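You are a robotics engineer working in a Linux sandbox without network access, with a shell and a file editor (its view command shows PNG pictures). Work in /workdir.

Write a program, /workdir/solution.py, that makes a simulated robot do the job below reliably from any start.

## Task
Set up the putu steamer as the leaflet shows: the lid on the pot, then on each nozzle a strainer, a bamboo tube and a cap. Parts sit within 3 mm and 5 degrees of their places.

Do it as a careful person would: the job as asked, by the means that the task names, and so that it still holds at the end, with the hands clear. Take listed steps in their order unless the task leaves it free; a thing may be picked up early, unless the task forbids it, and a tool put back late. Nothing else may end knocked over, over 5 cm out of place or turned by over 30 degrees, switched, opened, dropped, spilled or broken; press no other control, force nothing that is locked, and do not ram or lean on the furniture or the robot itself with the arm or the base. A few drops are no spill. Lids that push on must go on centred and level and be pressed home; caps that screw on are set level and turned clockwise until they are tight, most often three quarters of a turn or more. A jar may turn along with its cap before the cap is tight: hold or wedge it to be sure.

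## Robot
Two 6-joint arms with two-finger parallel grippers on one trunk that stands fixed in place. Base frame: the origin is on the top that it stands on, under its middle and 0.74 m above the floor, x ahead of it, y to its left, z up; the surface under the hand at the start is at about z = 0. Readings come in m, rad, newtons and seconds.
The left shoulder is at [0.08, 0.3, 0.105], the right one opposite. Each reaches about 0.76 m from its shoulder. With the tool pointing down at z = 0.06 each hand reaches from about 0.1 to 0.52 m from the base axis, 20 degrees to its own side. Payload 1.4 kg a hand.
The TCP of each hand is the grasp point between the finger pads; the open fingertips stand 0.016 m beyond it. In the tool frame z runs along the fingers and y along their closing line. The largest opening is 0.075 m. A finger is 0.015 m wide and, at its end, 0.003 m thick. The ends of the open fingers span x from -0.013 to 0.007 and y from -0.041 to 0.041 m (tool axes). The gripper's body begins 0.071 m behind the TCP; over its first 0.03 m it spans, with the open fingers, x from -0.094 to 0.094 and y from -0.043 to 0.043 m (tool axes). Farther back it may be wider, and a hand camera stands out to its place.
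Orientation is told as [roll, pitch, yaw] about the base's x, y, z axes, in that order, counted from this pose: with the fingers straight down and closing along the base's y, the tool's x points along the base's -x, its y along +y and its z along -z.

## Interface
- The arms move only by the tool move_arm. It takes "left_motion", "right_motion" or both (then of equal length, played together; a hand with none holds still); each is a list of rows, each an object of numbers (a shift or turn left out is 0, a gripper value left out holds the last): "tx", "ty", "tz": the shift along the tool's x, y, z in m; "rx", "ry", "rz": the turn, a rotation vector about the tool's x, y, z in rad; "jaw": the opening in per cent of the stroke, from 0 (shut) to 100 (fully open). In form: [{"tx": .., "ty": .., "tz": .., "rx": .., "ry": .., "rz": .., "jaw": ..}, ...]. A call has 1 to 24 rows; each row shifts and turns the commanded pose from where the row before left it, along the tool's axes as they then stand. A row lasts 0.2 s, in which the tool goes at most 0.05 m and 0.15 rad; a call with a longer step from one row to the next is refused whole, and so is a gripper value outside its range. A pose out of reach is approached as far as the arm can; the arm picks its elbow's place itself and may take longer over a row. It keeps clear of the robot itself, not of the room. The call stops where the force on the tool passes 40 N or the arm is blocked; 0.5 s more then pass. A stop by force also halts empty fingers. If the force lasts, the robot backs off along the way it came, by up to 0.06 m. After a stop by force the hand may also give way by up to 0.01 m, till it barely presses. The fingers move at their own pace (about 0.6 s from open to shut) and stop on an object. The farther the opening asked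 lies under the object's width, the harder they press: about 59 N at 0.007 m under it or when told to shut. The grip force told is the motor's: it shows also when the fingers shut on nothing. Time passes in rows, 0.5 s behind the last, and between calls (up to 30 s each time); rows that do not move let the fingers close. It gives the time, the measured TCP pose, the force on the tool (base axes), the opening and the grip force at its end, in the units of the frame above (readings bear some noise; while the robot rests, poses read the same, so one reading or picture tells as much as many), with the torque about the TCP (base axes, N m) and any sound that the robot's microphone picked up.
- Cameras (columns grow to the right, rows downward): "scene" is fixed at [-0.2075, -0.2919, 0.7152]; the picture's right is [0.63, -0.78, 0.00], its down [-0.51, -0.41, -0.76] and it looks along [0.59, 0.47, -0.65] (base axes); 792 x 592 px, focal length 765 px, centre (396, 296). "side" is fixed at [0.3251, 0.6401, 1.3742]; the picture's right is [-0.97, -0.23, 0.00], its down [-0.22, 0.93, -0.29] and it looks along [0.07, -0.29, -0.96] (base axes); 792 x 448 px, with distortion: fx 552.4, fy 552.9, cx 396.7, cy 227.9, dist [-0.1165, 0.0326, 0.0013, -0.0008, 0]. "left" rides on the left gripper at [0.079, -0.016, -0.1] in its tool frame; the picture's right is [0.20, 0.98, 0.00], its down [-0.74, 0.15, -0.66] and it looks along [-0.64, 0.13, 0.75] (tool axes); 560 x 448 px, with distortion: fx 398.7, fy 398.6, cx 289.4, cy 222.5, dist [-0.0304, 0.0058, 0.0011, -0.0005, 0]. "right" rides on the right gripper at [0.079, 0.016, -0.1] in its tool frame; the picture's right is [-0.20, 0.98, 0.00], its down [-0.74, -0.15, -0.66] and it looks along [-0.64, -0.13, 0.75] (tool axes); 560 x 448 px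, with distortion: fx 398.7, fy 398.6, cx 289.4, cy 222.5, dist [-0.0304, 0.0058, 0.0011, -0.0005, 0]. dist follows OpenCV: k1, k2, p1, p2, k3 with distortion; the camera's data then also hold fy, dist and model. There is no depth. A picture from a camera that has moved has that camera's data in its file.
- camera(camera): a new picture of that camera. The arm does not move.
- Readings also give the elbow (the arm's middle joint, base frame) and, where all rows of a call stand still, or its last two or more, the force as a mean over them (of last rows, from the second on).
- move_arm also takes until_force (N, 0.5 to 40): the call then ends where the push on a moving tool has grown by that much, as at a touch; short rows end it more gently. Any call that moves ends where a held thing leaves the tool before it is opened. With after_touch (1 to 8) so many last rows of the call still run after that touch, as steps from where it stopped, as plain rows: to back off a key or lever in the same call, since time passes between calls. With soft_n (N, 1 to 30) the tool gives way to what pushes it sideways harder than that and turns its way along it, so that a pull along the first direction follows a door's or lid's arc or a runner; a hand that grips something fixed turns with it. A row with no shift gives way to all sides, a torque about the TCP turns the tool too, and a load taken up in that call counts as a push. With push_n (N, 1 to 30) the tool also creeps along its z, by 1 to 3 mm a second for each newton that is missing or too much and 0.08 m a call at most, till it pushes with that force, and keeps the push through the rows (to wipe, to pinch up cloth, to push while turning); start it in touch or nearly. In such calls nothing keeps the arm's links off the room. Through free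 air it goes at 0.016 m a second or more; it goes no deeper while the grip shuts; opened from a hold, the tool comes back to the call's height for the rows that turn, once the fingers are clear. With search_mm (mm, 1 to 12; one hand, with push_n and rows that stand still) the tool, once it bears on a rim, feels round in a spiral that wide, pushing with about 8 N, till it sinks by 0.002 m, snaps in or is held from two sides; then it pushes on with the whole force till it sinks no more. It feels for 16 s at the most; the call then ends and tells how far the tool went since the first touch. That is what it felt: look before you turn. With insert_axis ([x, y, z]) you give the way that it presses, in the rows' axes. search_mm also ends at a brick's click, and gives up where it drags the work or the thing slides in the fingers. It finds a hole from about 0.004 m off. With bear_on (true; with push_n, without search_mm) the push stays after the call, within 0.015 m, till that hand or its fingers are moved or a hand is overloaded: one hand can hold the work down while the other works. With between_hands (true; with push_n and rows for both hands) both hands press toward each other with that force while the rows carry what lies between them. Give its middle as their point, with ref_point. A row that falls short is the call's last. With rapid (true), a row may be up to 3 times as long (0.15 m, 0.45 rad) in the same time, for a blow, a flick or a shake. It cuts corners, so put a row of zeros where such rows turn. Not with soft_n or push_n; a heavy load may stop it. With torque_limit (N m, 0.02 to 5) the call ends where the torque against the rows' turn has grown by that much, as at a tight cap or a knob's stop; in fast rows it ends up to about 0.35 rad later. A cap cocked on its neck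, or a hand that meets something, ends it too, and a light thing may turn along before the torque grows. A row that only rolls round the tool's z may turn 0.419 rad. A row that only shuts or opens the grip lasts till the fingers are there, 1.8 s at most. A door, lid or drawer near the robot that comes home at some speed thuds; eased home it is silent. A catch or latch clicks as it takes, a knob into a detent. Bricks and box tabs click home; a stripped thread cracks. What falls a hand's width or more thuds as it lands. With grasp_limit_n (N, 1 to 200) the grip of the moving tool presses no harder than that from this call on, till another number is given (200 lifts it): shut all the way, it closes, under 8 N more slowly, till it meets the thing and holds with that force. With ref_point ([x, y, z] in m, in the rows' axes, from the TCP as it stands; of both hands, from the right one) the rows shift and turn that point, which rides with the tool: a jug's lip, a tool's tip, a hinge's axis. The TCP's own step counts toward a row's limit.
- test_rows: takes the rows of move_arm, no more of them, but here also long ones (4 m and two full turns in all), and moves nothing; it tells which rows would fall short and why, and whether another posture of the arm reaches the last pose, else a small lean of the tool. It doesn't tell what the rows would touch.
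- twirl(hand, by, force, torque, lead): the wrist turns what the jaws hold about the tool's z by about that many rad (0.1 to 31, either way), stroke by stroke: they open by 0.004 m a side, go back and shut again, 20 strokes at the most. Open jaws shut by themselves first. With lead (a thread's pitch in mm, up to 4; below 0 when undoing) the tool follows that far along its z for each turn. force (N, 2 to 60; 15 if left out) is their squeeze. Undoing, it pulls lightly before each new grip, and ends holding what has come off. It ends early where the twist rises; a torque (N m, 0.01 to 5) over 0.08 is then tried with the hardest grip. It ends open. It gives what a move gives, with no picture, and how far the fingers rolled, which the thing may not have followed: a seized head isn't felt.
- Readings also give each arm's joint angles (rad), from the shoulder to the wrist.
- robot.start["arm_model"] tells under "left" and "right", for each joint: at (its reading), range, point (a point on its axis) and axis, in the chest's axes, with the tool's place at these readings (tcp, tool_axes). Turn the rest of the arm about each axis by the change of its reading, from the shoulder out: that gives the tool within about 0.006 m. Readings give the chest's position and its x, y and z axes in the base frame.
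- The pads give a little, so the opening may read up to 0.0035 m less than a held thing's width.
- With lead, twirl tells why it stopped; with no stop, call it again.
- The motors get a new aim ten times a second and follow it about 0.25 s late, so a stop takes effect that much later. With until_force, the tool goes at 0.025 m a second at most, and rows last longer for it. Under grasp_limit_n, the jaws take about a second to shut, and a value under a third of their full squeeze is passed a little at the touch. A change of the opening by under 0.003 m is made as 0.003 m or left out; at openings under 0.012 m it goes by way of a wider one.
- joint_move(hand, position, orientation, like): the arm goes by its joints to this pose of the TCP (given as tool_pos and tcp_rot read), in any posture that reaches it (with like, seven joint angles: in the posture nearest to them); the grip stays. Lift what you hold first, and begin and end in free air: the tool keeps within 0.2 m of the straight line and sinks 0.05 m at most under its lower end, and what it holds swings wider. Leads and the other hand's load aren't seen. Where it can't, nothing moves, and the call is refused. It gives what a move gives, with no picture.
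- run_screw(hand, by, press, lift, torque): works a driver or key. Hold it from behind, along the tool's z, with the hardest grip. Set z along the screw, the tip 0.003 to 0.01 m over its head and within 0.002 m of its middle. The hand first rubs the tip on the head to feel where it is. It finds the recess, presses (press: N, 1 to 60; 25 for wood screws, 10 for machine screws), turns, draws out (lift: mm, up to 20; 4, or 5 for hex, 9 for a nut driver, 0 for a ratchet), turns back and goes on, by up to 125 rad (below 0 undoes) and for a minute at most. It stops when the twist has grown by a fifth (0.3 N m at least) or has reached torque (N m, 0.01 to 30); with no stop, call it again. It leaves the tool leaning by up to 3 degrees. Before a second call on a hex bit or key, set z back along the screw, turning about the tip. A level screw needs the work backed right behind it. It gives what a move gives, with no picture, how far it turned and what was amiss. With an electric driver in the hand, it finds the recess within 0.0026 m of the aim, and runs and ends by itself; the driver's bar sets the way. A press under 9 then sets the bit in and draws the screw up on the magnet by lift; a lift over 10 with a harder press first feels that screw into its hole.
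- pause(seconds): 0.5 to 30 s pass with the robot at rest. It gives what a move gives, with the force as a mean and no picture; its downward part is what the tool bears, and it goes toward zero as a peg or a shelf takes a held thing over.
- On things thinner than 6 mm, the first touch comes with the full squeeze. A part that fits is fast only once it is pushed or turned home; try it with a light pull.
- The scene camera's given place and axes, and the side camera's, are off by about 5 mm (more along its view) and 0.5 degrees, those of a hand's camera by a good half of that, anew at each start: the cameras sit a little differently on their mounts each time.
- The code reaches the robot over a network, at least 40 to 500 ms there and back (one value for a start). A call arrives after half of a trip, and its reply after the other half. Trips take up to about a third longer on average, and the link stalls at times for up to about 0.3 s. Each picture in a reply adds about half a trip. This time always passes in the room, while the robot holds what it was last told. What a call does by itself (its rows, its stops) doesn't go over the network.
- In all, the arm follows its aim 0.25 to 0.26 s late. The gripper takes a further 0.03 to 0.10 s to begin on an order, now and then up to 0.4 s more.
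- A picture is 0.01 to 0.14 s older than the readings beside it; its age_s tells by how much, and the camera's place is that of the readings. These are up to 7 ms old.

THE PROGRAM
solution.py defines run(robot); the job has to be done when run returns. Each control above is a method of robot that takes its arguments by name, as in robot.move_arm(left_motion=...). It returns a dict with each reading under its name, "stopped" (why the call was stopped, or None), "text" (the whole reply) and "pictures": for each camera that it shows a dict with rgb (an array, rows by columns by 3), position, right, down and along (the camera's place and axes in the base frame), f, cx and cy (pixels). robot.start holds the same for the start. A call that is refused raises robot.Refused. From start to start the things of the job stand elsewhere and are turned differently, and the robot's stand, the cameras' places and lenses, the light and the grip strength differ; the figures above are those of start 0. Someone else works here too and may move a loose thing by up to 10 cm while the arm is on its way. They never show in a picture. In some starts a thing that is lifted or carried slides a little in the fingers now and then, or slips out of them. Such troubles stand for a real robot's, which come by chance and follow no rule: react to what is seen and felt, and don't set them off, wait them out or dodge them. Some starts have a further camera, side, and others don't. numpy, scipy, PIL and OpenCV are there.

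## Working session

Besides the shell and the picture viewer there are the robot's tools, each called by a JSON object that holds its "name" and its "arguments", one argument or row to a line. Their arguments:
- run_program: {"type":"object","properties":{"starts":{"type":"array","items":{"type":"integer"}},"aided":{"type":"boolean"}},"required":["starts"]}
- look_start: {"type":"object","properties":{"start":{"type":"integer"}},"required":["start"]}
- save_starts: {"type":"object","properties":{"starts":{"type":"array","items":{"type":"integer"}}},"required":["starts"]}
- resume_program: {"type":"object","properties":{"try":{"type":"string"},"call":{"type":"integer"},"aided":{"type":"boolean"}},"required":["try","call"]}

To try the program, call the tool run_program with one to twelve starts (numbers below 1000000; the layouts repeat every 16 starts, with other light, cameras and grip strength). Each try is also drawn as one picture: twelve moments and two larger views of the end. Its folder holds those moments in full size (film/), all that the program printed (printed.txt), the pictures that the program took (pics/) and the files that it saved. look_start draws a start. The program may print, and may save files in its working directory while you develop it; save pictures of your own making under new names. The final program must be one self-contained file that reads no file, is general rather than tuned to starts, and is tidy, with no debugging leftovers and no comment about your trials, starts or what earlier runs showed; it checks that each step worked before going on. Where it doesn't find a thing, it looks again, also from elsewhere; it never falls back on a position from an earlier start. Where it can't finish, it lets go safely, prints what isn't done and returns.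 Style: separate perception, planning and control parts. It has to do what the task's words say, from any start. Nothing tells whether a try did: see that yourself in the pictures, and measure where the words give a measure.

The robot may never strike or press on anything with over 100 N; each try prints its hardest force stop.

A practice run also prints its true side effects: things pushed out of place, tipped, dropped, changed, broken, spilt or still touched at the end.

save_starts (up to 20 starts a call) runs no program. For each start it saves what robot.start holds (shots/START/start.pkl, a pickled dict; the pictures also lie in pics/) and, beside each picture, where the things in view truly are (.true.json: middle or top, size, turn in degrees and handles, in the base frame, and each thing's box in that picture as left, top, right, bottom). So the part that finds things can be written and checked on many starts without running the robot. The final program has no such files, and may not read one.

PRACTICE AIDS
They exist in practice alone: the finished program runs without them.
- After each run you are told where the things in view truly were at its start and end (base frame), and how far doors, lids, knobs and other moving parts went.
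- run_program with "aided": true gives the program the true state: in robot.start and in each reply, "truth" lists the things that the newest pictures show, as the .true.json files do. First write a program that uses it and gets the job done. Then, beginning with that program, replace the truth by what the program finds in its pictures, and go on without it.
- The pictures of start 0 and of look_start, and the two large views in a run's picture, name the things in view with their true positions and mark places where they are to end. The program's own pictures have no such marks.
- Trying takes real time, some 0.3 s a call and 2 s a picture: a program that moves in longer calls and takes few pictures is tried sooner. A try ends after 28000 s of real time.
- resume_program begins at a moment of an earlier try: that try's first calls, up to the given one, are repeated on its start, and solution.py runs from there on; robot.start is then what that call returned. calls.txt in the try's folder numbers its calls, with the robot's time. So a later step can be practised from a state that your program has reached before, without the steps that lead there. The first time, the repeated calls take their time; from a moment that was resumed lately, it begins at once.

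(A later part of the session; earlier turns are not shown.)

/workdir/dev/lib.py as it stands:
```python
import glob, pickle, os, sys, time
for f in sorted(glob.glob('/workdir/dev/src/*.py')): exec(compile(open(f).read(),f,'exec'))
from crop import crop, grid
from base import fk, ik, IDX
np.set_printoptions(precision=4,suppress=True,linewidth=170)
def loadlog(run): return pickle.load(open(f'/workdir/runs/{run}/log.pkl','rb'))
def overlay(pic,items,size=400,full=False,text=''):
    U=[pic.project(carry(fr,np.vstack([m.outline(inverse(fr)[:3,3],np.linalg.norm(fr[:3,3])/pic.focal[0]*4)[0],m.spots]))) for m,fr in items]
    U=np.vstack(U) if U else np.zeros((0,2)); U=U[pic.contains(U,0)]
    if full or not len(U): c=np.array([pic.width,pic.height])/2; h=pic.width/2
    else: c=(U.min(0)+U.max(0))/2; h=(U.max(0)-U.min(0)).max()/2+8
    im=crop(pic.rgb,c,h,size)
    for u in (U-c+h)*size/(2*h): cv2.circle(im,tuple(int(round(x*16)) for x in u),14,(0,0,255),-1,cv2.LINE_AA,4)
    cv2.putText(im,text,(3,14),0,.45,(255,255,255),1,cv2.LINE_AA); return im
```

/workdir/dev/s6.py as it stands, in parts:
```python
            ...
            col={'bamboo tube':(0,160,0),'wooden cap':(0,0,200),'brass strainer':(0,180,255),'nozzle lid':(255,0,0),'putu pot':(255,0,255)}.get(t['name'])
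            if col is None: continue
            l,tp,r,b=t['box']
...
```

View /workdir/v/a.png

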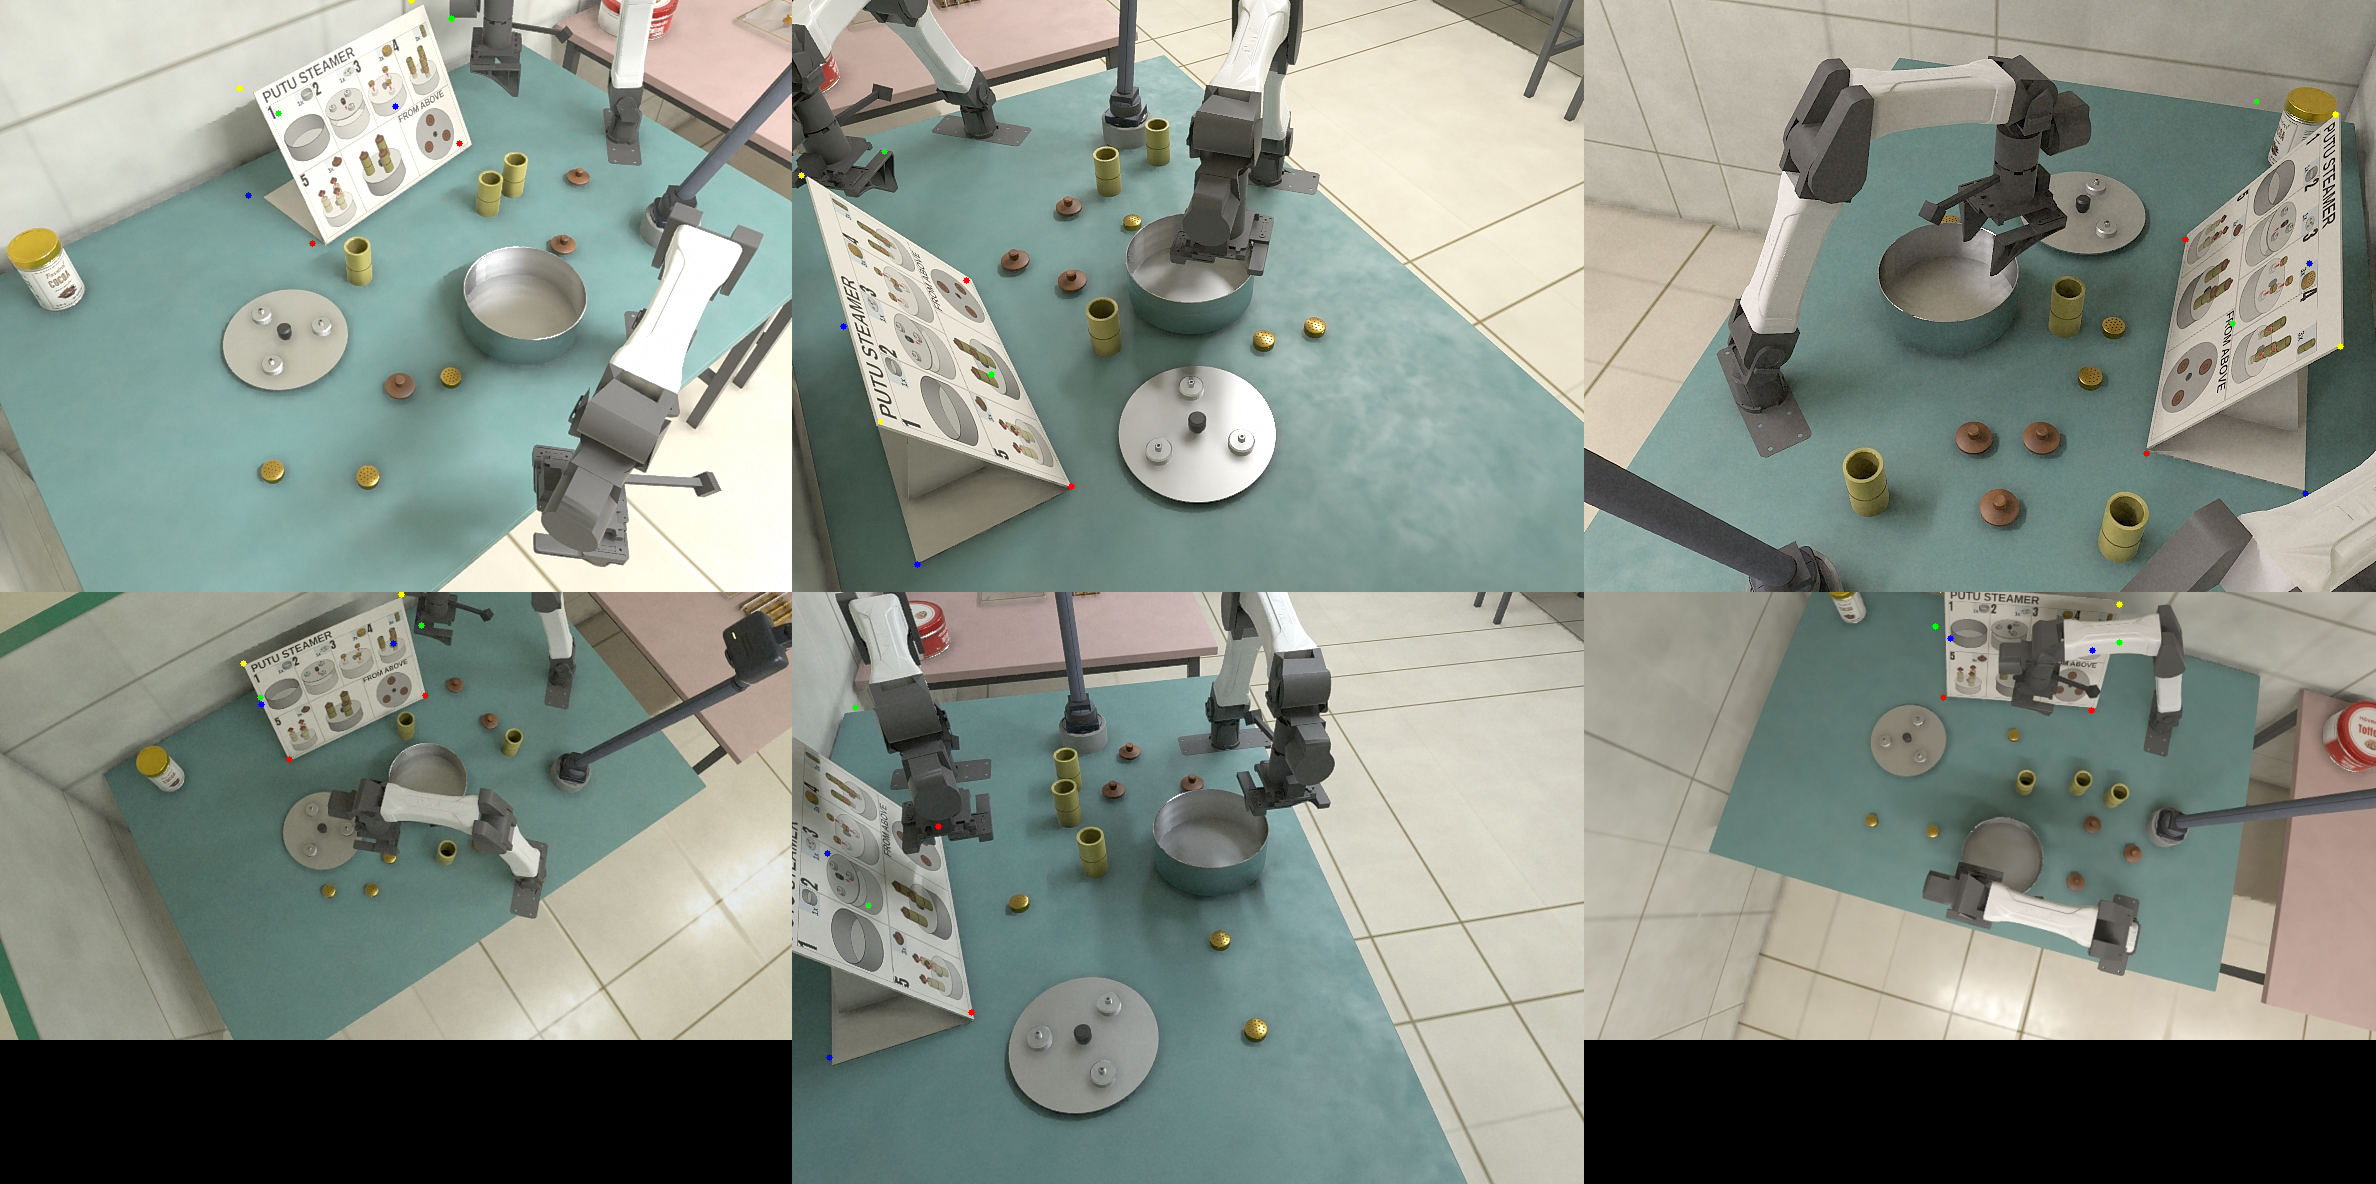

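```bash
cd /workdir/dev; sed -i "s/if col is None: continue/if col is None or 'box' not in t: continue/" s6.py; python s6.py
```

```text
[[ -0.4773  -0.17    56.3937   0.1215]
 [ -0.3992  -0.1266  82.9513   0.1975]
 [ -0.3384  -0.0737 104.4381   0.3769]
 [ -0.2833  -0.0105 138.9361   0.5837]
 [ -0.2631   0.0169 160.419    0.6302]]
```

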